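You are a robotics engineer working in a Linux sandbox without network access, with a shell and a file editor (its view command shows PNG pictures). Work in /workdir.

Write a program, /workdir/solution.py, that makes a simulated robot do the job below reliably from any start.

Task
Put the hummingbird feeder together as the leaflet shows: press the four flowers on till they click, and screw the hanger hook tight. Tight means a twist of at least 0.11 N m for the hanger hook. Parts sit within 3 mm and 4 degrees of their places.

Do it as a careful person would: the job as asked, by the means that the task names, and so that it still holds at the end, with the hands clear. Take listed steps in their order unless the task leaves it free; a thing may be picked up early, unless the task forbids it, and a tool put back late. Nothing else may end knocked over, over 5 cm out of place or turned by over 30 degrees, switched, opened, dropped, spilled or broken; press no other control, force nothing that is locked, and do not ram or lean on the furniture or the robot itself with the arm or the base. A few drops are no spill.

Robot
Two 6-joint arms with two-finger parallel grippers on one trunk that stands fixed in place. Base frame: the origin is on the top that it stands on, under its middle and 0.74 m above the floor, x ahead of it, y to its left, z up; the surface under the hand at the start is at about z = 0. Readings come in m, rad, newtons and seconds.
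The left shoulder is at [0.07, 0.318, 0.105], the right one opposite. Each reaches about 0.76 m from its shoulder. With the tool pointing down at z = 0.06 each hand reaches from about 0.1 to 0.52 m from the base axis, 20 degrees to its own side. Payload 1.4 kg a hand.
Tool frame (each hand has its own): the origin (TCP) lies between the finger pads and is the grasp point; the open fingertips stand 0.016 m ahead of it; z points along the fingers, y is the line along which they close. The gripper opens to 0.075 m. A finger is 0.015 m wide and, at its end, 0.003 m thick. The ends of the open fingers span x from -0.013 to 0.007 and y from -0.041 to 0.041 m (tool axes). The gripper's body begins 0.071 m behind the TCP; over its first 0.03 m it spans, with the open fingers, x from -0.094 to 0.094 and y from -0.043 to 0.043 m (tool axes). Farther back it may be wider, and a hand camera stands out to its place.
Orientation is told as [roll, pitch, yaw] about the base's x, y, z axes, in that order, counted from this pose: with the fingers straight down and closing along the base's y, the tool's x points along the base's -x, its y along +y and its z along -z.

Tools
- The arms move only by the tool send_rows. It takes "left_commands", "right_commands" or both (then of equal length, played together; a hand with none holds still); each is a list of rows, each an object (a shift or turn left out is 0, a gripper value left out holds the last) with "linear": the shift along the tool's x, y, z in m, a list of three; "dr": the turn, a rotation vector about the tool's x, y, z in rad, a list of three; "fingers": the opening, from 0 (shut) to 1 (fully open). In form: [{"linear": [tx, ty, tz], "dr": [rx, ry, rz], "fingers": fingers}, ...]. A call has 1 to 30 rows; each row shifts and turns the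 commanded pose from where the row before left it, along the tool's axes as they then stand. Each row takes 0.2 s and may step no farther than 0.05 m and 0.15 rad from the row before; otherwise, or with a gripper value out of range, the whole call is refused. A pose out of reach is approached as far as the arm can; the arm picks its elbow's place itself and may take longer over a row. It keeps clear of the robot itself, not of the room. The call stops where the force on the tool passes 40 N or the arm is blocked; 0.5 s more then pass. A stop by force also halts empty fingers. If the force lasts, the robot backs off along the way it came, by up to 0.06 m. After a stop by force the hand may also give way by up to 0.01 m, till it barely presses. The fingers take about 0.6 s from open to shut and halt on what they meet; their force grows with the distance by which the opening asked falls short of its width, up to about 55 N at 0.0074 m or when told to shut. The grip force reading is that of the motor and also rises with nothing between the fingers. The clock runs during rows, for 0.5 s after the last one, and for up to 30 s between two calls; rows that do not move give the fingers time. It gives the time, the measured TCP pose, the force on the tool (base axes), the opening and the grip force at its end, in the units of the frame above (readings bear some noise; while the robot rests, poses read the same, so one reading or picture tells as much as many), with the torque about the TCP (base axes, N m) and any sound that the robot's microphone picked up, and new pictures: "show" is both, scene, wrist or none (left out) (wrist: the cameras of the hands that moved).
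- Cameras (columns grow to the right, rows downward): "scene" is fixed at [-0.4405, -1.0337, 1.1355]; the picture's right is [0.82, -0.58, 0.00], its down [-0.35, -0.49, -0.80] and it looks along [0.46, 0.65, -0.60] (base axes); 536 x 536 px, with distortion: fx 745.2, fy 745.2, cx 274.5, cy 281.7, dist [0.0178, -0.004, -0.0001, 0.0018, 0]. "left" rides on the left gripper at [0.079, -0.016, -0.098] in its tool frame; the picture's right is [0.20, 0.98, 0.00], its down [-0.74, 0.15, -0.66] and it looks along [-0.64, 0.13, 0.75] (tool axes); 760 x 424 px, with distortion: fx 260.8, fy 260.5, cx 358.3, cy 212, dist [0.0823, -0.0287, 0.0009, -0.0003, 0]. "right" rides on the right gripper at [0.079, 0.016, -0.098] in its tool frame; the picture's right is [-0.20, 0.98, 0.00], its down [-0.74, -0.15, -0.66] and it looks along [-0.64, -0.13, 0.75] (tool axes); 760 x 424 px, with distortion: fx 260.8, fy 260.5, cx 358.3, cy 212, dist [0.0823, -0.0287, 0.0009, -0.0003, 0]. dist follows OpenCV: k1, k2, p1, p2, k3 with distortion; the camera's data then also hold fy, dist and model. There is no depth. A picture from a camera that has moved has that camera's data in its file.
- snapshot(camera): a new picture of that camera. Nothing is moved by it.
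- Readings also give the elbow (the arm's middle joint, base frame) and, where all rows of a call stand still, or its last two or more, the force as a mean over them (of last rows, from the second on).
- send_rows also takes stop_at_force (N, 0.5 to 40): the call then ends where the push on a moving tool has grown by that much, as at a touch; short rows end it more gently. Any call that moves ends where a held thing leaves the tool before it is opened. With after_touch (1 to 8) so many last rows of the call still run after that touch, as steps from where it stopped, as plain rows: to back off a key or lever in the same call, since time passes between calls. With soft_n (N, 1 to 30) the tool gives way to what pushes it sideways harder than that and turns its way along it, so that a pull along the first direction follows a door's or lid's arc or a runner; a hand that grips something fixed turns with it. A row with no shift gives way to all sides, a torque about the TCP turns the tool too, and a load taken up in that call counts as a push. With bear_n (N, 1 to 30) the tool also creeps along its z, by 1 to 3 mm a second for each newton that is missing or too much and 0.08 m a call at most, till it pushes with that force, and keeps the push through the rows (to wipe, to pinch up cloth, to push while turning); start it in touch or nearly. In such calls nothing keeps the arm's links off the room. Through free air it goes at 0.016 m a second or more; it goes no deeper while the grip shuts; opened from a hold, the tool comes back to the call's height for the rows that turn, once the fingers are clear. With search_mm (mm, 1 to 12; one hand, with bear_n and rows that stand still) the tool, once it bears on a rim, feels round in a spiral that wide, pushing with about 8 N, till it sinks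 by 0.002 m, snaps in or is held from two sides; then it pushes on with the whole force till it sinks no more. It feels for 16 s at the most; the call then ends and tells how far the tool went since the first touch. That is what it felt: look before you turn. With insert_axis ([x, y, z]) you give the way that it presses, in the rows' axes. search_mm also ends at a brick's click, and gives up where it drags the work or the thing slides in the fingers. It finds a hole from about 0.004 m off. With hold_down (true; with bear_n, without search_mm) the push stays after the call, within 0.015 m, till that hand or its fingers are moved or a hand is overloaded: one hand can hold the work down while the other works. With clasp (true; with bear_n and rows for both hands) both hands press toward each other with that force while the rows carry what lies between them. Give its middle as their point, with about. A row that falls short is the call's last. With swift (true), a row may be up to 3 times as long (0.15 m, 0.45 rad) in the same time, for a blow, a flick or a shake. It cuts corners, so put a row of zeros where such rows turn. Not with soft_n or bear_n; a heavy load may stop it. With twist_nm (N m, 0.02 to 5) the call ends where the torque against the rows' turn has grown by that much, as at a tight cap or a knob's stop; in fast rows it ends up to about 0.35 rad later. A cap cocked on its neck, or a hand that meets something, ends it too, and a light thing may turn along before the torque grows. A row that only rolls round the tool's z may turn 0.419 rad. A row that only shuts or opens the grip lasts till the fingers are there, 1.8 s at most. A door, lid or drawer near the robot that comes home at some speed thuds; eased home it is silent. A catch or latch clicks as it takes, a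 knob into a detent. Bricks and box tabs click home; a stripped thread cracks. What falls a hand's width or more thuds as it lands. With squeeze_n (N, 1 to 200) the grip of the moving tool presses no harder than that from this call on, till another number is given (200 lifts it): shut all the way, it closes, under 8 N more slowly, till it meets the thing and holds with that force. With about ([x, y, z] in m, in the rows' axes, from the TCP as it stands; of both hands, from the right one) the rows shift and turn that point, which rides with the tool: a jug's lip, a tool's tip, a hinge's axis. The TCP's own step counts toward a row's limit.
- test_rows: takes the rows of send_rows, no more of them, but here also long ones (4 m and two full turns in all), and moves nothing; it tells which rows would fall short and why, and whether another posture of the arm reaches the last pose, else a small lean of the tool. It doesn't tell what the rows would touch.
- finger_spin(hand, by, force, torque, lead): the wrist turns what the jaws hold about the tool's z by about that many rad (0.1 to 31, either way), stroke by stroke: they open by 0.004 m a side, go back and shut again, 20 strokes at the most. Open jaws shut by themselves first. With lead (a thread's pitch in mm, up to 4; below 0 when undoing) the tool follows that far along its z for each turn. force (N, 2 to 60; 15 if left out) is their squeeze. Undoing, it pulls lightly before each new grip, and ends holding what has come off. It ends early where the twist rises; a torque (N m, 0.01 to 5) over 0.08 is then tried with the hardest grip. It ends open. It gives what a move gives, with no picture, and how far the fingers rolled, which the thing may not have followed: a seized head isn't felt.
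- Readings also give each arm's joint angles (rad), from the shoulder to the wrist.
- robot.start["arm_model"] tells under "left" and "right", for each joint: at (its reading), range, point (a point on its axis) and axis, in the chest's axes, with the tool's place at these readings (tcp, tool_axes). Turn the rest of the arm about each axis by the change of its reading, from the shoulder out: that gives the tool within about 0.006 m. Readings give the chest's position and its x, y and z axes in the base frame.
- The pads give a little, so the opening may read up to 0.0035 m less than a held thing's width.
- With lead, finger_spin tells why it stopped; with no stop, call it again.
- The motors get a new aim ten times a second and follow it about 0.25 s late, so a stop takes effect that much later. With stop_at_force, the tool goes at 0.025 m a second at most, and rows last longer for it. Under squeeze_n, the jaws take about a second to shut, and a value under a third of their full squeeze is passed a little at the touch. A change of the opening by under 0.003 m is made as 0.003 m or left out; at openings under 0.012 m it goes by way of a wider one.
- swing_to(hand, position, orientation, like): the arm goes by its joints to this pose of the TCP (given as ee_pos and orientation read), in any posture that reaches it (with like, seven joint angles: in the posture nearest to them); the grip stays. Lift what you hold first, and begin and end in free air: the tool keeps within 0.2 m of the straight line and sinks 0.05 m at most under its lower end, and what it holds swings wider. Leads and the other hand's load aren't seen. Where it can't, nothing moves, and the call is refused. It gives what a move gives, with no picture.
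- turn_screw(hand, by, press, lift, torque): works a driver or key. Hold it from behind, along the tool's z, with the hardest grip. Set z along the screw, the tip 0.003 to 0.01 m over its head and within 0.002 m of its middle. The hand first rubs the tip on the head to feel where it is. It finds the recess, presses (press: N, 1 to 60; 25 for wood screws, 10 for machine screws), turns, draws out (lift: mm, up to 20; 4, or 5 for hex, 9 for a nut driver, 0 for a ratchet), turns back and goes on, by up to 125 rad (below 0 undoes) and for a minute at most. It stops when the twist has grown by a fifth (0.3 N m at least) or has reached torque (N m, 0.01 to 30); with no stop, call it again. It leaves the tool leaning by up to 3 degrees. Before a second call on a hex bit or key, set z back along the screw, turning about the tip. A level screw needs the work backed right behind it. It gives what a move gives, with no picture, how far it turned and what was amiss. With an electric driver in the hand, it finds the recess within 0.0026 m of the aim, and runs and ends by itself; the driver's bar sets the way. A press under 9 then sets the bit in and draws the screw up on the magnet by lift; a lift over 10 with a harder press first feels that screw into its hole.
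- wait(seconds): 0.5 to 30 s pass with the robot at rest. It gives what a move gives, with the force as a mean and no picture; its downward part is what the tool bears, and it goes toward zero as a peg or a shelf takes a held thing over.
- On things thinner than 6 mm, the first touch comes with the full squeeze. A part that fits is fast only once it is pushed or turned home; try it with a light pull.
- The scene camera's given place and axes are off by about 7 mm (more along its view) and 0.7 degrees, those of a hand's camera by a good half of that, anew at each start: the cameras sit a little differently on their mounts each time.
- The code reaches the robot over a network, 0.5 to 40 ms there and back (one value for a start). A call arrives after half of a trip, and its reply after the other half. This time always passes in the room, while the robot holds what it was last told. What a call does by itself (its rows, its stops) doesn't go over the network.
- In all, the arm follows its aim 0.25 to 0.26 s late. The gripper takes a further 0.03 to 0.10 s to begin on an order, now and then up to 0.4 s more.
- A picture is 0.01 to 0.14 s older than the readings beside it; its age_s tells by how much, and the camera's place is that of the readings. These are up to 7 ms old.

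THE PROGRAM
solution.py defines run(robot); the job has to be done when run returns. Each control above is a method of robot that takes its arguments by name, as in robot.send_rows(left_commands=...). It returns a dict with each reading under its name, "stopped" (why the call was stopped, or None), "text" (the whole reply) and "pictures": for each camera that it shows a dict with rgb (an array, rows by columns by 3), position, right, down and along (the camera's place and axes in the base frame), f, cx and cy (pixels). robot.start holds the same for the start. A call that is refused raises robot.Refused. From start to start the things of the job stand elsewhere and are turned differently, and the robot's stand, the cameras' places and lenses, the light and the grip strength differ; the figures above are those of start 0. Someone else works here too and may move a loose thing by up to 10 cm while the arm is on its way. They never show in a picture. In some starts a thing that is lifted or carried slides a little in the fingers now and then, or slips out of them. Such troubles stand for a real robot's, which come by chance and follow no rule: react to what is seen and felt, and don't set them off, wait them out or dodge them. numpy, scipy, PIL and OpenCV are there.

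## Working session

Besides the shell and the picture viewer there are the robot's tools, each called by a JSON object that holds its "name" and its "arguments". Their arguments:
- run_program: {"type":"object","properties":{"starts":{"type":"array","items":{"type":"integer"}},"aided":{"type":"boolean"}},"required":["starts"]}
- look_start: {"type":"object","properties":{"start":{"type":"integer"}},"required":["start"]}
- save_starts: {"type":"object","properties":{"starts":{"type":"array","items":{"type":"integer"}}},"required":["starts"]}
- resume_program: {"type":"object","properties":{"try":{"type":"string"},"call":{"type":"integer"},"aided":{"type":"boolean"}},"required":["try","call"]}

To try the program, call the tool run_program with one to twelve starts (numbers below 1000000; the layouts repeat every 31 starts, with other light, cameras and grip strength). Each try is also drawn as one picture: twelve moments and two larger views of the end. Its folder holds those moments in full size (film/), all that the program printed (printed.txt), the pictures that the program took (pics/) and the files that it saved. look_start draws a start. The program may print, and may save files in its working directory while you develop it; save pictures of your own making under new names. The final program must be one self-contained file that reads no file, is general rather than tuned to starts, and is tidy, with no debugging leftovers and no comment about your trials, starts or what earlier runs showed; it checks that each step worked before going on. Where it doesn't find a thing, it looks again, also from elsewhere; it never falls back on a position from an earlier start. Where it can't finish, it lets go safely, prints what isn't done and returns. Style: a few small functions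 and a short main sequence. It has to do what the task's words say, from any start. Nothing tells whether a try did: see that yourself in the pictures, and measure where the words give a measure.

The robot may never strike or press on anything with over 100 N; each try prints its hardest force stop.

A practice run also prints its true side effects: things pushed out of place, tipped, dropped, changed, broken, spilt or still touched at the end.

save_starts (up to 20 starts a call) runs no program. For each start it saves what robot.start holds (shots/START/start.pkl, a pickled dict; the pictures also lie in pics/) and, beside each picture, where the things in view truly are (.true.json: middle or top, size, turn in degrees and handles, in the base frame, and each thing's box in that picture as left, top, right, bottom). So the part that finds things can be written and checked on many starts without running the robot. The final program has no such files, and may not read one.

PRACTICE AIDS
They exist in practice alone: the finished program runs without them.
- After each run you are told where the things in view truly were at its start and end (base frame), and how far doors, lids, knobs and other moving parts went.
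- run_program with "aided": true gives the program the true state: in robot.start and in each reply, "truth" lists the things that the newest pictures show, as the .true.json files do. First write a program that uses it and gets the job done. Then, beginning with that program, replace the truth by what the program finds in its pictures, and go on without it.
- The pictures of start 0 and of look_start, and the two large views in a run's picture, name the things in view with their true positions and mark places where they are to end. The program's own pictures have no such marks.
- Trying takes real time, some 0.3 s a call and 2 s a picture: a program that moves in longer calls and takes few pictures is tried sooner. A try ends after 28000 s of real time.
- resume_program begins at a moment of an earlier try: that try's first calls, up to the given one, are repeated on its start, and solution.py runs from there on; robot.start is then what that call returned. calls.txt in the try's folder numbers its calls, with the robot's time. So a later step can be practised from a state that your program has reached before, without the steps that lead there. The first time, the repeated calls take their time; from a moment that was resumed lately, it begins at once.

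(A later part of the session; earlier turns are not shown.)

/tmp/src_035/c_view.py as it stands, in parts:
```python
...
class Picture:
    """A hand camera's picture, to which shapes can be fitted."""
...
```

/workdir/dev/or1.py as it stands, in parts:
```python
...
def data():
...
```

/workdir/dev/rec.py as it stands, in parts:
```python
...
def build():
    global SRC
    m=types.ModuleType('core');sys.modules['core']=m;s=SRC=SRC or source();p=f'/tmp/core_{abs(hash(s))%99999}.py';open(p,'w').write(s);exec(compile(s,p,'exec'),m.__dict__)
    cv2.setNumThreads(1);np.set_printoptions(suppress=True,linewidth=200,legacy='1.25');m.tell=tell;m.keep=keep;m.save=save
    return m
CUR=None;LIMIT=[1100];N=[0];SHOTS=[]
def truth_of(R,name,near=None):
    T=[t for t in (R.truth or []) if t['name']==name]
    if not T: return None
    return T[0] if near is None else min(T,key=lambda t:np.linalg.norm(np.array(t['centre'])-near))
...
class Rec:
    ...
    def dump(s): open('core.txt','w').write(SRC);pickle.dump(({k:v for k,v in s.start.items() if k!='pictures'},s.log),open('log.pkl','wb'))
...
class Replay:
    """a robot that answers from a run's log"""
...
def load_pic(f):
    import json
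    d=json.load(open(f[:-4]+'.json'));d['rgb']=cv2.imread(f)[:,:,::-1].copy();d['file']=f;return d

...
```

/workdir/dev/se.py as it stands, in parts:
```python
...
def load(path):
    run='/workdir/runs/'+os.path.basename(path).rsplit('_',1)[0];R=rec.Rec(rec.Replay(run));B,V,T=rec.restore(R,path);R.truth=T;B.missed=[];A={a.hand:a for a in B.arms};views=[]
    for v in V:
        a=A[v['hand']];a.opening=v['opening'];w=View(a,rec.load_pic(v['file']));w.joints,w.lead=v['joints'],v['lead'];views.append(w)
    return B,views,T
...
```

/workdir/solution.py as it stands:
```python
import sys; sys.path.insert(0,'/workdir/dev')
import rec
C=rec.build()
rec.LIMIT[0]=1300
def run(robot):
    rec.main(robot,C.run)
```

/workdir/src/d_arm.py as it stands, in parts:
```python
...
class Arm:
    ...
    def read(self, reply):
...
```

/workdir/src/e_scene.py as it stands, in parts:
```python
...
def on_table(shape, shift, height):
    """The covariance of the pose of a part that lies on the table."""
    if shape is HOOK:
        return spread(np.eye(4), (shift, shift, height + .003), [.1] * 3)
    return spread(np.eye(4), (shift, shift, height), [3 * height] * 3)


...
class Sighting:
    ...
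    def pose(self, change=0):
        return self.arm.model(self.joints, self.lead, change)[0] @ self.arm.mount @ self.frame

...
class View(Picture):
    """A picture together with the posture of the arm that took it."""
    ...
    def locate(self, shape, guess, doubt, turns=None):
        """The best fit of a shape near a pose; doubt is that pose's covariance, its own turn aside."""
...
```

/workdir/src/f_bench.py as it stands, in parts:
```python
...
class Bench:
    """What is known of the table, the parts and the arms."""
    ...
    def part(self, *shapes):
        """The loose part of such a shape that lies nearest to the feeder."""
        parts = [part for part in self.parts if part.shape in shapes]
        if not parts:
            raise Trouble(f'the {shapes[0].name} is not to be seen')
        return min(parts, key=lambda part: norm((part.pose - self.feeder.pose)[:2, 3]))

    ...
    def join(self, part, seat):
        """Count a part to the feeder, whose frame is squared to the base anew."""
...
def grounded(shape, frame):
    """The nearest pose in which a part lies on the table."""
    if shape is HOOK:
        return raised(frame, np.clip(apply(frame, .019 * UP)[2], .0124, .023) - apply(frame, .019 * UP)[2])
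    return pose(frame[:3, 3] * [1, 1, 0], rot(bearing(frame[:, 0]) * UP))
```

```bash
cd /workdir; head -120 runs/037_start95/log.txt | cut -c1-200; ls runs/037_start95 | head -60; cat dev/tr.sh; cat dev/pl.py; cat dev/rec.py
```

```text
    nectar dish [3.23]
    perch ring [2.12, 0.23]
    feeder cover [5.58, 0.07]
found [('dish', 3.2), ('ring', 2.1), ('over', 5.6)]
    feeder flower [7.24, 5.51, 2.91, 2.77, 0.37, 0.27, 0.07]
    ant moat [1.96]
    hanger hook [1.24]
found [('dish', 3.2), ('ring', 2.1), ('over', 5.6), ('ower', 7.2), ('ower', 5.5), ('ower', 2.9), ('ower', 2.8), ('moat', 2.0), ('hook', 1.2)]
 dish [-11.  -1.];  ring [-3. -8.]; cover [-14.  -9.]; lower [-6. -3.]; lower [-16.  -3.]; lower [-16.  -9.]; lower [-13.  -5.];  moat [ -1. -11.];  hook [-5. -7.]; 
== checkpoint p0 call 75 t 112 cpu 25 real 246
 take hanger hook left cost 1.67 pitch -20 [-0.53 -0.    2.36  0.87  1.21  1.25] 0.024
   vantage [0. 0. 0.] [-0.97 -0.85 -0.77]
   spot perch ring 0.9 0.9 [ 0.3 -1.7  1.3]
   spot hanger hook 0.9 0.9 [-0.5 -2.  -6.5]
  [85 152s] down 27 e[0.1 0.3 0.3] 0.4d f[-1  1  3] w23.5 
  [86 153s] down 13 e[-0.3 -0.5 -0.5] 0.3d f[0 0 3] w23.5 
  [87 155s] down 0 e[-0.2 -0.5  4.1] 0.4d f[0 0 7] w23.5 
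  [88 156s] down -3 e[-0.  -0.9  7. ] 0.5d f[ 0  1 10] w23.5 
  [89 157s] shut e[-0.5 -1.6  2.7] 0.8d f[ 0  0 10] w2.9 | true z -7 tilt 89
   held 0.88 [   2.     1.3    0.6 -317.    -7.4 -147. ]
   held 0.84 [   0.1    0.1    0.3 1382.7   44.8  636.6]
  [98 169s] down 13 e[-0.4 -0.4 -1.1] 0.2d f[2 0 3] w2.9 | true z 20 tilt 87
  [99 170s] down -3 e[ 0.5 -0.1 -0.1] 0.5d f[ 1 -1  3] w2.9 | true z 5 tilt 87
 awkward 1.7
 take nectar dish left cost 0.60 pitch 10 [ 1.13 -0.03  2.01  1.    1.58  0.05] 0.04
   vantage [-0.04  0.    0.  ] [-0.87 -0.84 -0.76]
   spot nectar dish 0.7 0.7 [ 0.7 -2.7  2.8]
  [113 188s] down 26 e[0.8 0.1 1.1] 0.2d f[0 1 3] w40.1 
  [114 190s] down 13 e[0.1 1.  0.5] 0.2d f[1 0 4] w40.1 
  [115 191s] down 0 e[0.1 0.2 1.1] 0.1d f[2 1 4] w40.1 
  [116 192s] shut e[-0.  -0.1  1. ] 0.2d f[1 0 4] w9.1 | true z 0 tilt 0 off [0 0] dish [0.168, 0.067] t0
   held 0.56 [  0.   -0.2  -1.2   1.9 -28.3  26.7]
   held 0.91 [-0.   0.1 -0.2 -2.8  0.1  0.1]
  [126 203s] down 36 e[-1.7  1.  -3. ] 0.5d f[ 0 -1  2] w9.1 | true z 27 tilt 2 off [0 0] dish [0.228, 0.088] t2
  [127 205s] down 23 e[-0.8 -0.8  0.3] 0.4d f[-1  0  2] w9.1 | true z 18 tilt 1 off [0 0] dish [0.229, 0.087] t1
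  [128 206s] down 10 e[ 0.5  0.7 -0.2] 0.4d f[-2 -1  1] w9.1 | true z 5 tilt 1 off [0 0] dish [0.23, 0.088] t1
  [129 207s] down -3 e[-1.2  2.1  5. ] 0.8d f[-1  0 11] w9.1 | true z 0 tilt 0 off [0 0] dish [0.229, 0.089] t0
 take perch ring left cost 0.23 pitch 0 [ 0.02  0.03  2.24  0.89  1.56 -0.39] 0.021
   vantage [-0.   -0.06  0.  ] [-0.88 -0.78 -0.76]
   spot perch ring 0.96 0.96 [ 1.9 -0.1  1.2]
  [142 220s] down 28 e[ 2.2 -0.7  2.2] 0.7d f[ 1 -1  4] w20.4 
  [143 221s] down 14 e[ 1.  -0.2  1.7] 0.4d f[ 0 -1  4] w20.4 
  [144 223s] down 0 e[ 0.5 -0.1  0.9] 0.3d f[ 0 -1  3] w20.4 
  [145 224s] shut e[ 0.7 -0.4  0.5] 0.3d f[ 1 -1  6] w4.3 | true z 0 tilt 0
   held 0.93 [-1.  -0.5 -0.7 -1.8  1.  12.2]
   vantage [-0.04 -0.    0.  ] [-0.72 -0.63 -0.53]
   held 0.73 [ 0.1  0.1  0.1  1.1 -2.2  1.5]
   spot nectar dish 0.62 0.62 [-11.    9.9  -4.1]
   held 0.8 [ 0.  -0.  -0.1  0.4  0.4 -0.2]
   spot nectar dish 0.43 0.43 [ 1.  -3.5 -5.1]
  [159 242s] down 28 e[-1.1  1.1  2.3] 0.1d f[-1  0  4] w4.3 | true z 41 tilt 1 off [-11   8] dish [0.229, 0.089] t0
  [160 243s] down 20 e[-1.1 -0.4  5.6] 0.4d f[-3  0  8] w4.3 | true z 36 tilt 3 off [-11   7] dish [0.229, 0.089] t0
   held 0.83 [ -0.1   0.1  -0.8  -8.2 -15.7  -0.8]
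   spot nectar dish 0.46 0.46 [ 1.1 -2.9 -5.2]
  [165 248s] down 29 e[-1.   0.8  1.6] 0.3d f[ 0 -1  4] w4.3 | true z 41 tilt 1 off [-10   8] dish [0.229, 0.089] t0
  [166 249s] down 21 e[-1.7 -0.1  5. ] 0.5d f[-2  0  7] w4.3 | true z 36 tilt 3 off [-11   8] dish [0.229, 0.089] t0
  [167 250s] down 12 e[ 1.8 -4.9  3.8] 1.6d f[-2  0  6] w4.6 | true z 22 tilt 7 off [-8  3] dish [0.229, 0.089] t0
  [168 252s] down 4 e[ 2.9 -6.6  3.8] 2.7d f[-2 -1  7] w5.0 | true z 10 tilt 11 off [-8  3] dish [0.229, 0.089] t0
  [169 253s] down -4 e[ 3.9 -7.1  4.2] 3.4d f[ 0 -2  7] w5.5 | true z -2 tilt 15 off [-8  2] dish [0.229, 0.089] t0
   placed perch ring 0.27 [ 4.2 -3.7  3.7] tilt [-0.5  0.8]
   vantage [0. 0. 0.] [-0.93 -0.85 -0.73]
   placed perch ring 0.27 [ 3.9 -5.   4.2] tilt [-0.6  0.8]
   placed perch ring 0.08 [ 3.9 -0.9  1.9] tilt [-0.   0.2]
   placed perch ring 0.23 [ 2.5 -5.4  0.5] tilt [-1.1  0.3]
Trouble: the perch ring does not sit right.
== checkpoint trouble call 191 t 270 cpu 39 real 466
    nectar dish [3.51]
    perch ring [0.2]
    feeder cover [4.93, 0.09]
found [('dish', 3.5), ('ring', 0.2), ('over', 4.9)]
    feeder flower [6.88, 5.35, 2.93, 2.62, 0.35, 0.17, 0.04]
    ant moat [3.09, 0.07, 0.05]
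    hanger hook [1.8]
found [('dish', 3.5), ('ring', 0.2), ('over', 4.9), ('ower', 6.9), ('ower', 5.3), ('ower', 2.9), ('ower', 2.6), ('moat', 3.1), ('hook', 1.8)]
    nectar dish [4.85]
    perch ring [0.46]
    feeder cover [12.15, 0.09]
found [('dish', 4.9), ('ring', 0.5), ('over', 12.2)]
    feeder flower [10.2, 8.9, 6.31, 5.64, 0.81, 0.33, 0.31]
    ant moat [5.7, 0.08, 0.11]
    hanger hook [2.95]
found [('dish', 4.9), ('ring', 0.5), ('over', 12.2), ('ower', 10.2), ('ower', 8.9), ('ower', 6.3), ('ower', 5.6), ('moat', 5.7), ('hook', 3.0)]
 dish [-11.  -6.];  ring [-4. -3.]; cover [-16. -10.]; lower [-5. -4.]; lower [-16.  -5.]; lower [-15.  -5.]; lower [-17. -12.];  moat [ 4. -9.];  hook [-9. -8.]; 
== checkpoint p0 call 328 t 495 cpu 92 real 759
 awkward 0.0
 take perch ring left cost 0.92 pitch 0 [ 0.51 -0.11  2.37  0.9   1.56  0.67] 0.021
   vantage [-0.04 -0.06  0.04] [-0.72 -0.67 -0.64]
   spot perch ring 0.0 0.29 [-3.  -4.5 10.5]
   spot perch ring 0.0 0.25 [-1.9 -3.6  6.2]
   spot perch ring 0.0 0.28 [-1.4 -4.7  7.3]
Trouble: the perch ring is not where it was.
== checkpoint trouble call 347 t 540 cpu 95 real 801
    nectar dish [3.58]
    perch ring [0.12]
    feeder cover [4.72, 0.09, 0.05]
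found [('dish', 3.6), ('over', 4.7)]
    feeder flower [7.53, 5.07, 3.08, 2.12, 0.59, 0.27]
    ant moat [2.67]
    hanger hook [1.78, 0.04]
found [('dish', 3.6), ('over', 4.7), ('ower', 7.5), ('ower', 5.1), ('ower', 3.1), ('ower', 2.1), ('moat', 2.7), ('hook', 1.8)]
    nectar dish [5.02]
    perch ring [0.4]
    feeder cover [11.47, 0.1, 0.05]
found [('dish', 5.0), ('ring', 0.4), ('over', 11.5)]
    feeder flower [11.08, 9.0, 5.61, 5.25, 1.04, 0.54, 0.3]
    ant moat [4.91, 0.21, 0.1]
    hanger hook [3.22]
found [('dish', 5.0), ('ring', 0.4), ('over', 11.5), ('ower', 11.1), ('ower', 9.0), ('ower', 5.6), ('ower', 5.2), ('moat', 4.9), ('hook', 3.2)]
 dish [-12.  -5.];  ring [-5. -4.]; cover [-17.  -9.]; lower [-5. -4.]; lower [-15.  -5.]; lower [-18. -10.]; lower [-15.  -7.];  moat [ 4. -9.];  hook [-9. -7.]; 
== checkpoint p0 call 484 t 767 cpu 150 real 1097
 awkward 0.0
 take perch ring left cost 0.98 pitch 0 [ 1.28  0.15  2.1   0.9   1.56 -0.13] 0.021
   vantage [0. 0. 0.] [-0.78 -0.74 -0.68]
   spot perch ring 0.0 0.22 [-1.6 -3.2  8.1]
   spot perch ring 0.0 0.25 [-0.7 -3.2  5.7]
   spot perch ring 0.03 0.18 [-1.6 -4.5  3.7]
Trouble: the perch ring is not where it was.
== checkpoint trouble call 504 t 815 cpu 152 real 1137
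    nectar dish [3.46]
    perch ring [0.11]
calls.txt
ck_p0.pkl
ck_p0_328.pkl
ck_p0_484.pkl
ck_p0_640.pkl
ck_trouble_191.pkl
ck_trouble_347.pkl
ck_trouble_504.pkl
ck_trouble_661.pkl
core.txt
film
film.png
fit001_spot90.jpg
fit002_spot90.jpg
fit003_held88.jpg
fit004_held84.jpg
fit005_spot70.jpg
fit006_held56.jpg
fit007_held91.jpg
fit008_spot96.jpg
fit009_held93.jpg
fit010_held73.jpg
fit011_spot62.jpg
fit012_held80.jpg
fit013_spot43.jpg
fit014_held83.jpg
fit015_spot46.jpg
fit016_placed.jpg
fit017_placed.jpg
fit018_placed.jpg
fit019_placed.jpg
fit020_spot0.jpg
fit021_spot0.jpg
fit022_spot0.jpg
fit023_spot0.jpg
fit024_spot0.jpg
fit025_spot3.jpg
fit026_spot0.jpg
fit027_spot0.jpg
fit028_spot3.jpg
log.pkl
log.txt
pics
printed.txt
solution.py
#!/bin/bash
# tr.sh RUN [N lines before] [which trouble]
awk -v n=${2:-14} -v k=${3:-1} '{a[NR]=$0} /^Trouble:/{c++; if(c==k){for(i=NR-n;i<=NR;i++) print substr(a[i],1,190); exit}}' /workdir/runs/$1/log.txt | sed -E 's/ +/ /g; s/ dish \[[^]]*\]//'
"""offline plans for the hook at first checkpoints"""
import sys,glob,time,os;sys.path.insert(0,'/workdir/dev')
import rec
C=rec.build();from core import *
def ck(run,name='ck_p0.pkl'):
    R=rec.Rec(rec.Replay(run));B,=rec.restore(R,run+'/'+name)
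    B.missed=[]
    for a in B.arms: a.clicks=0;a.barred=[]
    return B
def show(p,h):
    if not p.arm: return 'none'
    along=apply(inv(h.pose),apply(p.grasp,PADS))[2]
    return f"{p.arm.hand[0]} c{p.cost:.2f} p{np.degrees(p.pitch):.0f} g{p.grip.gape*1e3:.0f} s{along*1e3:.0f} z{apply(p.grasp,PADS)[2]*1e3:.0f} skew{np.degrees(wrap(bearing(p.grasp[:,1])+rad(90)-bearing(h.pose[:,2]),np.pi)):.0f} el{p.arm.reach(p.grasp)[2]:.2f}"
def one(run):
    B=ck(run);H=[p for p in B.parts if p.shape is HOOK]
    if not H: return run+' no hook'
    h=H[0];t=time.process_time();a=B.plan_shift(h);t1=time.process_time();b=B.plan_shift(h,True);t2=time.process_time()
    return f"{os.path.basename(run)} r{min(norm(centre(h)[:2]-a.base[:2]) for a in B.arms):.2f} shift {show(a,h)} ({t1-t:.1f}s) | stand {show(b,h)} ({t2-t1:.1f}s)"
if __name__=='__main__':
    import multiprocessing as mp
    with mp.Pool(2) as P:
        for l in P.imap(one,[r for a in sys.argv[1:] for r in sorted(glob.glob(f'/workdir/runs/{a}')) if os.path.exists(r+'/ck_p0.pkl')]): print(l,flush=True)
"""dev wrapper: logs every call; builds the module from src"""
import os
os.environ.setdefault('OPENBLAS_NUM_THREADS','1')
import glob,pickle,time,sys,types,re,io
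import numpy as np,cv2
def source(dev=True):
    s=''.join(open(f).read() for f in sorted(glob.glob('/workdir/src/*.py')))
    return s if dev else ''.join(l for l in s.splitlines(True) if '# DEV' not in l)
SRC=None
def build():
    global SRC
    m=types.ModuleType('core');sys.modules['core']=m;s=SRC=SRC or source();p=f'/tmp/core_{abs(hash(s))%99999}.py';open(p,'w').write(s);exec(compile(s,p,'exec'),m.__dict__)
    cv2.setNumThreads(1);np.set_printoptions(suppress=True,linewidth=200,legacy='1.25');m.tell=tell;m.keep=keep;m.save=save
    return m
CUR=None;LIMIT=[1100];N=[0];SHOTS=[]
def truth_of(R,name,near=None):
    T=[t for t in (R.truth or []) if t['name']==name]
    if not T: return None
    return T[0] if near is None else min(T,key=lambda t:np.linalg.norm(np.array(t['centre'])-near))
def tell(arm,tag,goal,part=None):
    import core as C
    R=arm.robot;e=C.gap(goal,arm.tool);r=arm.reply;h=arm.hand;x='';part=part or arm.load
    d=truth_of(R,'nectar dish')
    if part is not None and R.truth:
        est=(arm.tool@arm.held if arm.load else part.pose)[:3,3];t=truth_of(R,part.shape.name,est)
        if t:
            x=f"| true z {t['foot_top_z'][0]*1e3:.0f} tilt {t['tilt']}"
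            if d and np.hypot(*(np.array(t['centre'])-d['centre'])[:2])<.08:
                o=np.array(t['centre'])-d['centre'];c=truth_of(R,'feeder cover')
                if part.shape is C.FLOWER and c: o=min((np.array(t['centre'])-c['centre']-.0476*C.heading(np.radians(c['yaw']+45+90*k)) for k in range(4)),key=lambda v:np.hypot(*v[:2]))
                x+=f" off {(o[:2]*1e3).round().astype(int)} dish {d['centre'][:2]} t{d['tilt']}"
    elif d and tag.startswith(('roll','stroke')):
        t=truth_of(R,'hanger hook')
        if t: x=f"| z {t['foot_top_z'][0]*1e3:.0f} t{t['tilt']} yaw {t['yaw']:.0f} rel {(t['yaw']-d['yaw'])%360:.0f} dish {d['centre'][:2]} t{d['tilt']}"
    snd=[l for l in r['text'].split('\n') if not l.startswith(('left_','right_','chest','t:','left joints','right joints'))]
    print(f"  [{R.n} {R.t:.0f}s] {tag} e{(e[:3]*1e3).round(1)} {np.degrees(np.linalg.norm(e[3:])):.1f}d f{np.round(r[h+'_contact_force']).astype(int)} w{arm.opening*1e3:.1f}",x,*snd)
def keep(view,tag):
    import core as C
    R=view.dev_rows;uv=R[:,6:8]
    if not len(uv): return
    b=np.array([*np.maximum(uv.min(0)-15,0),*(uv.max(0)+15)]).astype(int)
    im=view.data['rgb'][b[1]:b[3],b[0]:b[2],::-1];k=min(470/im.shape[1],330/im.shape[0]);im=cv2.resize(im,None,fx=k,fy=k,interpolation=cv2.INTER_CUBIC)
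    for q,o in zip(uv,R[:,5]): cv2.circle(im,tuple(np.round((q-b[:2])*k+(k-1)/2).astype(int)),1,(0,255,0) if abs(o)<1 else (255,0,0),-1)
    cv2.putText(im,f'{view.arm.robot.n} {tag}',(3,14),0,.5,(255,255,255));N[0]+=1;cv2.imwrite(f'fit{N[0]:03d}_{tag}.jpg',im)
class Rec:
    def __init__(s,robot,n=0):
        global CUR;CUR=s
        s.r=robot;s.start=robot.start;s.n0=n;s.Refused=robot.Refused;s.log=[];s.t0=time.time();s.truth=robot.start.get('truth');s.t=robot.start.get('t');s.n=n
    def __getattr__(s,name):
        if name.startswith('__'): raise AttributeError(name)
        def call(**kw):
            if len(s.log)>LIMIT[0]: raise KeyboardInterrupt('call limit')
            r=getattr(s.r,name)(**kw);s.n+=1;s.truth=r.get('truth',s.truth);s.t=r.get('t',s.t)
            s.log.append((name,kw,{k:v for k,v in r.items() if k!='pictures'}));return r
        return call
    def dump(s): open('core.txt','w').write(SRC);pickle.dump(({k:v for k,v in s.start.items() if k!='pictures'},s.log),open('log.pkl','wb'))
SHAPES=('DISH','RING','COVER','FLOWER','MOAT','HOOK','STANDING')
class P(pickle.Pickler):
    def persistent_id(s,o):
        import core
        if type(o) is core.Picture: return ('cam',{k:(v if k!='rgb' else None) for k,v in o.data.items()})
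        if isinstance(o,Rec): return 'robot'
        for n in SHAPES:
            if o is getattr(core,n): return n
class U(pickle.Unpickler):
    def persistent_load(s,k):
        import core
        if isinstance(k,tuple): return core.Picture({**k[1],'rgb':np.zeros((424,760,3),np.uint8)})
        return s.robot if k=='robot' else getattr(core,k)
def save(R,tag,*state,**kw):
    if kw: report(state[0])
    P(open(f'ck_{tag}.pkl' if not os.path.exists(f'ck_{tag}.pkl') and tag!='trouble' else f'ck_{tag}_{R.n}.pkl','wb')).dump((R.n,state));print(f'== checkpoint {tag} call {R.n} t {R.t:.0f} cpu {time.process_time():.0f} real {time.time()-R.t0:.0f}')
def restore(R,path):
    u=U(open(path,'rb'));u.robot=R;R.n,state=u.load();return state
class Replay:
    """a robot that answers from a run's log"""
    class Refused(Exception): pass
    def __init__(s,run):
        s.start,s.log=pickle.load(open(run+'/log.pkl','rb'));s.k=0
        s.start['pictures']={h:load_pic(f'{run}/pics/000_{h}.png') for h in('left','right') if os.path.exists(f'{run}/pics/000_{h}.png')}
        s.pics=[f for f in sorted(glob.glob(run+'/pics/*.png'),key=lambda f:int(os.path.basename(f).split('_')[0])) if not os.path.basename(f).startswith('000')]
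    def __getattr__(s,name):
        if name.startswith('__'): raise AttributeError(name)
        def call(**kw):
            n,k,r=s.log[s.k];s.k+=1;assert n==name,(s.k,n,name)
            if n=='snapshot': r={**r,'pictures':{kw['camera']:load_pic(s.pics.pop(0))}}
            return r
        return call
def load_pic(f):
    import json
    d=json.load(open(f[:-4]+'.json'));d['rgb']=cv2.imread(f)[:,:,::-1].copy();d['file']=f;return d

def main(robot,job,ck=None,loud=0):
    """runs job(R,*state); all output goes to log.txt, only '==' lines and the end to stdout"""
    import contextlib,traceback
    R=Rec(robot);state=restore(R,ck) if ck else ();out=io.StringIO()
    try:
        with contextlib.redirect_stdout(out): job(R,*state)
    except BaseException as e: out.write(traceback.format_exc())
    finally:
        R.dump();T=out.getvalue();open('log.txt','w').write(T);L=T.strip().split('\n')
        print(' '.join(l.split()[2]+'@'+l.split()[4] if l[0]=='=' else '<'+l[9:70]+'>' for l in L if l.startswith(('== check','Trouble:')) and not l.startswith('== checkpoint s')),'|',L[-1][:150])
def report(B):
    import core as C
    for p in B.parts:
        t=truth_of(CUR,p.shape.name,p.pose[:3,3]);c=C.apply(p.pose,.0585*C.UP) if p.shape is C.HOOK else p.pose[:3,3]
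        if t: print(p.shape.name[-5:],((c-t['centre'])[:2]*1e3).round(),end='; ')
    print()
```

```bash
cd /workdir; python dev/mont.py /tmp/m.png 3 1 runs/037_start95/fit005* runs/037_start95/fit006* runs/037_start95/fit007* runs/037_start95/fit011* runs/037_start95/fit013* runs/037_start95/fit016*; cat dev/mont.py; cat dev/ins.py | head -40
```

```text
import sys,cv2,numpy as np
def montage(ims,cols):
    h=max(i.shape[0] for i in ims); w=max(i.shape[1] for i in ims)
    rows=(len(ims)+cols-1)//cols
    M=np.zeros((rows*h,cols*w,3),np.uint8)
    for k,i in enumerate(ims):
        M[k//cols*h:k//cols*h+i.shape[0],k%cols*w:k%cols*w+i.shape[1]]=i
    return M
if __name__=='__main__':
    out=sys.argv[1]; cols=int(sys.argv[2]); sc=float(sys.argv[3])
    ims=[]
    for f in sys.argv[4:]:
        i=cv2.imread(f); i=cv2.resize(i,None,fx=sc,fy=sc,interpolation=cv2.INTER_AREA if sc<1 else cv2.INTER_CUBIC)
        cv2.putText(i,'/'.join(f.split('/')[-3:])[-40:],(3,14),0,0.45,(0,255,0),1)
        ims.append(i)
    cv2.imwrite(out,montage(ims,cols))
"""python dev/ins.py RUN: replays, and pickles the state at each inspect into /tmp/ins"""
import sys,os,io,contextlib,pickle;sys.path.insert(0,'/workdir/dev');import rec
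os.makedirs('/tmp/ins',exist_ok=True);os.makedirs('/tmp/rp',exist_ok=True)
run=os.path.abspath(sys.argv[1]);os.chdir('/tmp/rp');rec.SRC=open(run+'/core.txt').read();G={};exec(open(run+'/solution.py').read(),G);C=sys.modules['core'];old=C.inspect;C.keep=lambda *a:0;C.save=lambda *a,**k:0;out=[]
def inspect(arm,view):
    out.append(dict(n=rec.CUR.n,file=view.data['file'],shape=[n for n in rec.SHAPES if getattr(C,n) is arm.load.shape][0] if arm.load.shape.name!='feeder' else None,tool=arm.tool,eye=view.eye,held=arm.held,mount=arm.mount,hidden=view.hidden>0));return old(arm,view)
C.inspect=inspect
with contextlib.redirect_stdout(io.StringIO()): G['run'](rec.Replay(run))
pickle.dump(out,open('/tmp/ins/'+os.path.basename(run)+'.pkl','wb'));print(len(out))
```

View /tmp/m.png

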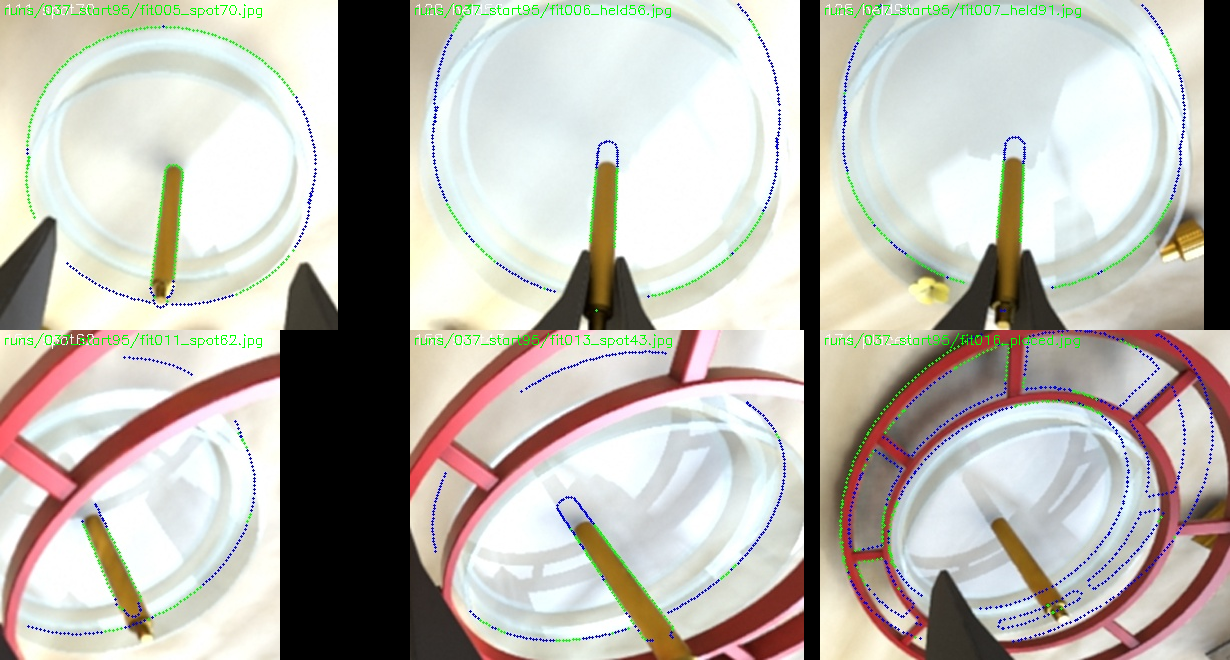

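```bash
cd /workdir; cat > dev/spd.py <<'E'
"""python dev/spd.py RUN: replays, and pickles the state at each spot into /tmp/spd"""
import sys,os,io,contextlib,pickle;sys.path.insert(0,'/workdir/dev');import rec
os.makedirs('/tmp/spd',exist_ok=True);d='/tmp/rp/%d'%os.getpid();os.makedirs(d,exist_ok=True)
run=os.path.abspath(sys.argv[1]);os.chdir(d);rec.SRC=open(run+'/core.txt').read();G={};exec(open(run+'/solution.py').read(),G);C=sys.modules['core'];old=C.Bench.spot;C.keep=lambda *a:0;C.save=lambda *a,**k:0;out=[]
import numpy as np
def nm(s): return ([n for n in rec.SHAPES if getattr(C,n) is s]+[None])[0]
def spot(self,part,view,shift=.012):
    r=dict(n=rec.CUR.n,file=view.data['file'],shape=nm(part.shape),fitted=[(nm(s),a) for s,a in self.fitted],eye=view.eye,prior=part.pose,hidden=np.packbits(view.hidden>0),shift=shift,load=view.arm.load and nm(view.arm.load.shape),truth=rec.truth_of(rec.CUR,part.shape.name if part.shape.name!='feeder' else 'nectar dish',part.pose[:3,3]),feeder=part is self.feeder)
    r['found']=old(self,part,view,shift);r['after']=part.pose;r['eye2']=view.eye;out.append(r)
    if len(self.fitted)>int(sys.argv[2]): raise KeyboardInterrupt
    return r['found']
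C.Bench.spot=spot
with contextlib.redirect_stdout(io.StringIO()): G['run'](rec.Replay(run))
pickle.dump(out,open('/tmp/spd/'+os.path.basename(run)+'.pkl','wb'));print(run,len(out))
E
nproc; ls -d runs/03[4-7]_* | wc -l; time (ls -d runs/03[5-7]_* | timeout 560 xargs -P 3 -I{} python dev/spd.py {} 0)
```

```text
2
33
/workdir/runs/035_start78 4
/workdir/runs/035_start74 4
/workdir/runs/035_start79 6
/workdir/runs/035_start81 6
/workdir/runs/035_start107 4
/workdir/runs/035_start84 4
/workdir/runs/035_start87 5
/workdir/runs/035_start90 7
/workdir/runs/035_start92 4
/workdir/runs/035_start86 0
/workdir/runs/035_start91 4
/workdir/runs/035_start97 4
/workdir/runs/037_start100 6
/workdir/runs/037_start108 6
/workdir/runs/037_start110 6
/workdir/runs/037_start105 4
/workdir/runs/037_start113 6
/workdir/runs/037_start121 4
/workdir/runs/037_start116 4
/workdir/runs/037_start117 5
/workdir/runs/037_start122 4
/workdir/runs/037_start93 6
/workdir/runs/037_start99 6Traceback (most recent call last):
  File "/workdir/dev/spd.py", line 4, in <module>
    run=os.path.abspath(sys.argv[1]);os.chdir(d);rec.SRC=open(run+'/core.txt').read();G={};exec(open(run+'/solution.py').read(),G);C=sys.modules['core'];old=C.Bench.spot;C.keep=lambda *a:0;C.save=lambda *a,**k:0;out=[]
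                                                         ~~~~^^^^^^^^^^^^^^^^^
FileNotFoundError: [Errno 2] No such file or directory: '/workdir/runs/036_start0/core.txt'
Traceback (most recent call last):
  File "/workdir/dev/spd.py", line 4, in <module>
    run=os.path.abspath(sys.argv[1]);os.chdir(d);rec.SRC=open(run+'/core.txt').read();G={};exec(open(run+'/solution.py').read(),G);C=sys.modules['core'];old=C.Bench.spot;C.keep=lambda *a:0;C.save=lambda *a,**k:0;out=[]
                                                         ~~~~^^^^^^^^^^^^^^^^^
FileNotFoundError: [Errno 2] No such file or directory: '/workdir/runs/036_start1/core.txt'
Traceback (most recent call last):
  File "/workdir/dev/spd.py", line 4, in <module>
    run=os.path.abspath(sys.argv[1]);os.chdir(d);rec.SRC=open(run+'/core.txt').read();G={};exec(open(run+'/solution.py').read(),G);C=sys.modules['core'];old=C.Bench.spot;C.keep=lambda *a:0;C.save=lambda *a,**k:0;out=[]
                                                         ~~~~^^^^^^^^^^^^^^^^^
FileNotFoundError: [Errno 2] No such file or directory: '/workdir/runs/036_start17/core.txt'
Traceback (most recent call last):
  File "/workdir/dev/spd.py", line 4, in <module>
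    run=os.path.abspath(sys.argv[1]);os.chdir(d);rec.SRC=open(run+'/core.txt').read();G={};exec(open(run+'/solution.py').read(),G);C=sys.modules['core'];old=C.Bench.spot;C.keep=lambda *a:0;C.save=lambda *a,**k:0;out=[]
                                                         ~~~~^^^^^^^^^^^^^^^^^
FileNotFoundError: [Errno 2] No such file or directory: '/workdir/runs/036_start2/core.txt'
Traceback (most recent call last):
  File "/workdir/dev/spd.py", line 4, in <module>
    run=os.path.abspath(sys.argv[1]);os.chdir(d);rec.SRC=open(run+'/core.txt').read();G={};exec(open(run+'/solution.py').read(),G);C=sys.modules['core'];old=C.Bench.spot;C.keep=lambda *a:0;C.save=lambda *a,**k:0;out=[]
                                                         ~~~~^^^^^^^^^^^^^^^^^
FileNotFoundError: [Errno 2] No such file or directory: '/workdir/runs/036_start25/core.txt'
Traceback (most recent call last):
  File "/workdir/dev/spd.py", line 4, in <module>
    run=os.path.abspath(sys.argv[1]);os.chdir(d);rec.SRC=open(run+'/core.txt').read();G={};exec(open(run+'/solution.py').read(),G);C=sys.modules['core'];old=C.Bench.spot;C.keep=lambda *a:0;C.save=lambda *a,**k:0;out=[]
                                                         ~~~~^^^^^^^^^^^^^^^^^
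FileNotFoundError: [Errno 2] No such file or directory: '/workdir/runs/036_start29/core.txt'
Traceback (most recent call last):
  File "/workdir/dev/spd.py", line 4, in <module>
    run=os.path.abspath(sys.argv[1]);os.chdir(d);rec.SRC=open(run+'/core.txt').read();G={};exec(open(run+'/solution.py').read(),G);C=sys.modules['core'];old=C.Bench.spot;C.keep=lambda *a:0;C.save=lambda *a,**k:0;out=[]
                                                         ~~~~^^^^^^^^^^^^^^^^^
FileNotFoundError: [Errno 2] No such file or directory: '/workdir/runs/036_start3/core.txt'
Traceback (most recent call last):
  File "/workdir/dev/spd.py", line 4, in <module>
    run=os.path.abspath(sys.argv[1]);os.chdir(d);rec.SRC=open(run+'/core.txt').read();G={};exec(open(run+'/solution.py').read(),G);C=sys.modules['core'];old=C.Bench.spot;C.keep=lambda *a:0;C.save=lambda *a,**k:0;out=[]
                                                         ~~~~^^^^^^^^^^^^^^^^^
FileNotFoundError: [Errno 2] No such file or directory: '/workdir/runs/036_start4/core.txt'

real	9m20.004s
user	14m40.684s
sys	0m4.136s
```

```bash
cd /workdir; timeout 500 python dev/spd.py runs/037_start95 0; cat > dev/spe.py <<'E'
"""evaluates dish spots"""
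import sys,glob,pickle,os,time;sys.path.insert(0,'/workdir/dev');import rec
C=rec.build();from core import *
class A:
    def __init__(s,eye): s.eye=eye;s.mount=np.eye(4)
    def model(s,*a): return s.eye,None
def view(r):
    v=View.__new__(View);Picture.__init__(v,rec.load_pic(r['file']));v.arm=A(r['eye']);v.joints=np.zeros(6);v.lead=0
    v.hidden=np.unpackbits(r['hidden'])[:424*760].reshape(424,760).astype(np.float32);return v
def items(pat='*'):
    for f in sorted(glob.glob(f'/tmp/spd/{pat}.pkl')):
        for r in pickle.load(open(f,'rb')):
            r['run']=os.path.basename(f)[:-4];yield r
if __name__=='__main__':
  for r in items():
    if r['shape']!='DISH' or (r['run'].endswith('95') and r['n']>200): continue
    v=view(r);g=grounded(DISH,r['prior']);o=[]
    for sh in (r['shift'],.004,.002):
        s=v.locate(DISH,g,on_table(DISH,sh,.004),(0,));o.append(s)
    S=[v.locate(DISH,pose((x,y,0))@g,on_table(DISH,.004,.004),(0,)) for x in(-.008,0,.008) for y in (-.008,0,.008)]
    b=max(S,key=lambda s:s.share)
    print(r['run'],r['n'],r['load'],r['shift'],r['found'],' | '.join('%.2f %s'%(s.share,(1000*(s.pose()-b.pose())[:3,3]).round().astype(int)) for s in o),'|| best %.2f'%b.share,(1000*(b.pose()-g)[:3,3]).round().astype(int))
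E
python dev/spe.py
```

```text
/workdir/runs/037_start95 16
035_start107 148 RING 0.012 True 0.89 [0 0 0] | 0.89 [-1  0  1] | 0.88 [-1  0  1] || best 0.90 [ 4 -1  0]
035_start107 153 RING 0.004 True 0.90 [0 0 0] | 0.90 [0 0 0] | 0.89 [0 0 0] || best 0.90 [0 0 0]
035_start74 86 RING 0.012 True 0.88 [0 0 0] | 0.89 [0 0 0] | 0.89 [0 0 0] || best 0.90 [ 2 -1  2]
035_start74 90 RING 0.004 True 0.96 [0 0 0] | 0.96 [0 0 0] | 0.94 [0 0 0] || best 0.97 [-1  0  2]
035_start78 89 RING 0.012 True 0.95 [0 0 0] | 0.95 [0 0 0] | 0.95 [0 0 0] || best 0.95 [1 1 1]
035_start78 93 RING 0.004 True 0.96 [0 0 0] | 0.96 [0 0 0] | 0.96 [0 0 0] || best 0.96 [0 0 2]
035_start79 115 RING 0.012 True 0.90 [0 0 0] | 0.91 [0 0 0] | 0.91 [0 0 0] || best 0.92 [2 0 0]
035_start79 119 RING 0.004 True 0.89 [0 0 0] | 0.89 [0 0 0] | 0.88 [0 0 0] || best 0.89 [-1  0 -1]
035_start81 116 RING 0.012 True 0.88 [0 0 0] | 0.87 [0 0 0] | 0.87 [0 0 0] || best 0.88 [ 3 -1  1]
035_start81 120 RING 0.004 True 0.80 [0 0 0] | 0.80 [0 0 0] | 0.80 [0 0 0] || best 0.80 [0 1 2]
035_start84 86 RING 0.012 True 0.86 [0 0 0] | 0.86 [-1  0  1] | 0.86 [-1  0  1] || best 0.86 [ 4 -3  0]
035_start84 90 RING 0.004 True 0.86 [0 0 0] | 0.86 [0 0 0] | 0.87 [0 0 0] || best 0.86 [-1  0  2]
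035_start87 78 None 0.012 True 0.93 [0 0 0] | 0.92 [0 0 0] | 0.92 [0 0 0] || best 0.93 [2 0 3]
035_start87 119 RING 0.012 True 0.92 [0 0 0] | 0.91 [0 0 0] | 0.91 [ 1  0 -1] || best 0.93 [-5  3  1]
035_start87 123 RING 0.004 True 0.90 [0 0 0] | 0.90 [0 0 0] | 0.90 [0 0 0] || best 0.93 [-1  1  0]
035_start90 109 RING 0.012 True 0.90 [0 0 0] | 0.90 [0 0 0] | 0.92 [-1  0  1] || best 0.93 [3 1 1]
035_start90 113 RING 0.004 True 0.89 [0 0 0] | 0.89 [0 0 0] | 0.91 [0 0 0] || best 0.90 [-1  1  1]
035_start91 150 RING 0.012 True 0.94 [0 0 0] | 0.93 [0 0 0] | 0.93 [0 0 0] || best 0.94 [ 4 -1  0]
035_start91 154 RING 0.004 True 0.94 [0 0 0] | 0.94 [0 0 0] | 0.94 [0 0 0] || best 0.96 [-1  1  0]
035_start92 89 RING 0.012 True 0.91 [0 0 0] | 0.91 [0 0 0] | 0.90 [-1  0  1] || best 0.95 [2 0 1]
035_start92 93 RING 0.004 True 0.90 [0 0 0] | 0.90 [0 0 0] | 0.90 [0 0 0] || best 0.91 [-1  1  1]
035_start97 88 RING 0.012 True 0.85 [0 0 0] | 0.85 [0 0 0] | 0.86 [0 0 0] || best 0.85 [2 1 2]
035_start97 92 RING 0.004 True 0.88 [0 0 0] | 0.88 [0 0 0] | 0.87 [0 0 0] || best 0.88 [0 0 1]
037_start100 121 RING 0.012 True 0.97 [0 0 0] | 0.97 [0 0 0] | 0.98 [0 0 0] || best 0.97 [-1 -3  2]
037_start100 126 RING 0.004 True 0.89 [0 0 0] | 0.89 [0 0 0] | 0.89 [0 0 0] || best 0.89 [0 1 3]
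037_start105 141 RING 0.012 True 0.86 [0 0 0] | 0.87 [0 0 0] | 0.88 [0 0 0] || best 0.88 [ 2 -1  0]
037_start105 146 RING 0.004 True 0.82 [0 0 0] | 0.82 [0 0 0] | 0.82 [0 0 0] || best 0.82 [-2  1  1]
037_start108 127 RING 0.012 True 0.86 [0 0 0] | 0.84 [0 0 0] | 0.84 [0 0 0] || best 0.86 [ 1 -1  1]
037_start108 131 RING 0.004 True 0.83 [0 0 0] | 0.83 [0 0 0] | 0.83 [0 0 0] || best 0.86 [-1  0  2]
037_start110 128 RING 0.012 True 0.93 [0 0 0] | 0.93 [0 0 0] | 0.93 [0 0 0] || best 0.93 [ 1 -1  1]
037_start110 132 RING 0.004 True 0.92 [0 0 0] | 0.92 [0 0 0] | 0.92 [0 0 0] || best 0.93 [-1  0 -1]
037_start113 122 RING 0.012 True 0.89 [0 0 0] | 0.88 [0 0 0] | 0.86 [0 0 0] || best 0.89 [ 2 -1  1]
037_start113 126 RING 0.004 True 0.86 [0 0 0] | 0.86 [0 0 0] | 0.87 [0 0 0] || best 0.87 [-1  0  2]
037_start116 165 RING 0.012 True 0.75 [0 0 0] | 0.77 [0 0 0] | 0.76 [-1  0  1] || best 0.77 [ 4 -4  2]
037_start116 172 RING 0.004 True 0.86 [0 0 0] | 0.86 [0 0 0] | 0.86 [0 0 0] || best 0.87 [-1  1  1]
037_start117 189 RING 0.012 True 0.95 [ 0 -1  1] | 0.96 [0 0 0] | 0.96 [0 0 0] || best 0.96 [-1 -2  2]
037_start117 193 RING 0.004 True 0.94 [0 0 0] | 0.94 [0 0 0] | 0.94 [0 0 0] || best 0.94 [0 0 2]
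037_start121 95 RING 0.012 True 0.85 [-1  0  1] | 0.86 [-1  0  1] | 0.83 [-1  0  1] || best 0.89 [1 1 0]
037_start121 99 RING 0.004 True 0.85 [0 0 0] | 0.85 [0 0 0] | 0.85 [0 0 0] || best 0.91 [-2  0  1]
037_start122 95 RING 0.012 True 0.93 [0 0 0] | 0.92 [0 0 0] | 0.92 [0 0 0] || best 0.93 [1 2 0]
037_start122 99 RING 0.004 True 0.94 [0 0 0] | 0.94 [0 0 0] | 0.95 [0 0 0] || best 0.96 [-1  0  1]
037_start93 132 RING 0.012 True 0.78 [ 1  0 -1] | 0.79 [0 0 0] | 0.80 [0 0 0] || best 0.80 [ 1 -2  2]
037_start93 136 RING 0.004 True 0.86 [0 0 0] | 0.86 [0 0 0] | 0.86 [0 0 0] || best 0.87 [0 1 1]
037_start95 111 None 0.012 True 0.70 [0 0 0] | 0.70 [0 0 0] | 0.70 [0 0 0] || best 0.70 [ 1 -3  3]
037_start95 154 RING 0.012 True 0.62 [-3  2  3] | 0.53 [ 7 -6  9] | 0.57 [ 7 -6  9] || best 0.63 [-8  8 -7]
037_start95 158 RING 0.004 False 0.43 [-10   5 -12] | 0.43 [-10   5 -12] | 0.43 [-10   5 -11] || best 0.91 [11 -8  4]
037_start95 164 RING 0.004 False 0.46 [ -9   5 -11] | 0.46 [ -9   5 -11] | 0.47 [-10   5 -11] || best 0.83 [11 -8  4]
037_start99 132 RING 0.012 True 0.90 [-1  1  1] | 0.89 [-1  1  1] | 0.90 [-1  1  1] || best 0.92 [ 0 -3  1]
037_start99 136 RING 0.004 True 0.94 [0 0 0] | 0.94 [0 0 0] | 0.94 [0 0 0] || best 0.94 [0 0 2]
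```

```bash
cd /workdir; grep -c "" runs/037_start117/log.txt; grep -n "Trouble\|== check\| take \|awkward" runs/037_start117/log.txt | cut -c1-170 | head -60; for r in runs/03[3-7]_*; do grep -H "^Trouble" $r/log.txt 2>/dev/null; done | sed -E 's/runs\///; s/\/log.txt//' | cut -c1-130 | sort | uniq -c | sort -k2 | head -70
```

```text
546
19:== checkpoint p0 call 136 t 232 cpu 64 real 440
20: take feeder cover right cost 0.57 pitch 0 [ 1.22  0.17  2.01  0.9   1.54 -0.04] 0.052
32: awkward 0.0
33: take perch ring right cost 0.60 pitch -10 [ 0.63  0.8   1.15  1.16  1.72 -1.34] 0.021
53:== checkpoint p1 call 203 t 347 cpu 71 real 588
54: awkward 0.0
55: take feeder cover right cost 0.40 pitch 10 [-0.07 -0.21  2.37  0.76  1.54 -0.01] 0.052
79:== checkpoint p2 call 244 t 396 cpu 73 real 655
80: awkward 0.0
81: take feeder flower left cost 0.51 pitch 10 [ 0.77  0.4   1.74  0.83  1.46 -0.8 ] 0.05
130:== checkpoint p3 call 335 t 506 cpu 79 real 850
131: awkward 0.0
132: take feeder flower right cost 0.29 pitch 10 [1.13 0.75 1.15 0.99 1.55 0.14] 0.05
250:Trouble: the feeder flower does not go on.
251:== checkpoint trouble call 533 t 737 cpu 88 real 1271
271:== checkpoint p3 call 684 t 982 cpu 130 real 1563
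272: awkward 0.0
273: take feeder flower right cost 0.27 pitch 10 [1.13 0.71 1.21 0.97 1.55 0.14] 0.05
382:Trouble: the feeder flower does not go on.
383:== checkpoint trouble call 866 t 1213 cpu 140 real 1878
402:== checkpoint p3 call 1012 t 1449 cpu 180 real 2136
403: awkward 0.0
404: take feeder flower right cost 0.27 pitch 10 [1.12 0.7  1.23 0.97 1.54 0.13] 0.05
426:== checkpoint p4 call 1054 t 1525 cpu 183 real 2215
427: awkward 0.0
428: take feeder flower left cost 0.62 pitch -10 [0.28 0.42 1.77 1.03 1.45 0.78] 0.05
504:Trouble: the feeder flower does not go on.
505:== checkpoint trouble call 1197 t 1693 cpu 195 real 2545
      2 035_start107:Trouble: the left arm was stopped: stopped in row 5 (left hand): the held thing left the tool; the commanded pose is 
      1 035_start78:Trouble: the left arm was stopped: stopped in row 4 (left hand): the held thing left the tool; the commanded pose is n
      1 035_start78:Trouble: the left arm was stopped: stopped in row 5 (left hand): the held thing left the tool; the commanded pose is n
      1 035_start79:Trouble: the feeder flower is out of reach.
      1 035_start79:Trouble: the left arm was stopped: out of reach.
      1 035_start79:Trouble: the right arm was stopped: out of reach.
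      1 035_start86:Trouble: the right arm was stopped: stopped in row 7 (right hand): the force on the tool passed its limit at 46 N (the
      1 035_start86:Trouble: the right arm was stopped: stopped in row 7 (right hand): the force on the tool passed its limit at 52 N (the
      1 035_start86:Trouble: the right arm was stopped: stopped in row 7 (right hand): the force on the tool passed its limit at 58 N (the
      1 035_start86:Trouble: the right arm was stopped: stopped in row 7 (right hand): the force on the tool passed its limit at 59 N (the
      1 035_start87:Trouble: the left arm was stopped: out of reach.
      3 035_start90:Trouble: the right arm was stopped: out of reach.
      5 035_start91:Trouble: the feeder flower is not where it was.
      1 035_start91:Trouble: the left arm was stopped: out of reach.
      1 037_start110:Trouble: the feeder flower is out of reach.
      3 037_start117:Trouble: the feeder flower does not go on.
      1 037_start95:Trouble: the perch ring does not sit right.
      3 037_start95:Trouble: the perch ring is not where it was.
```

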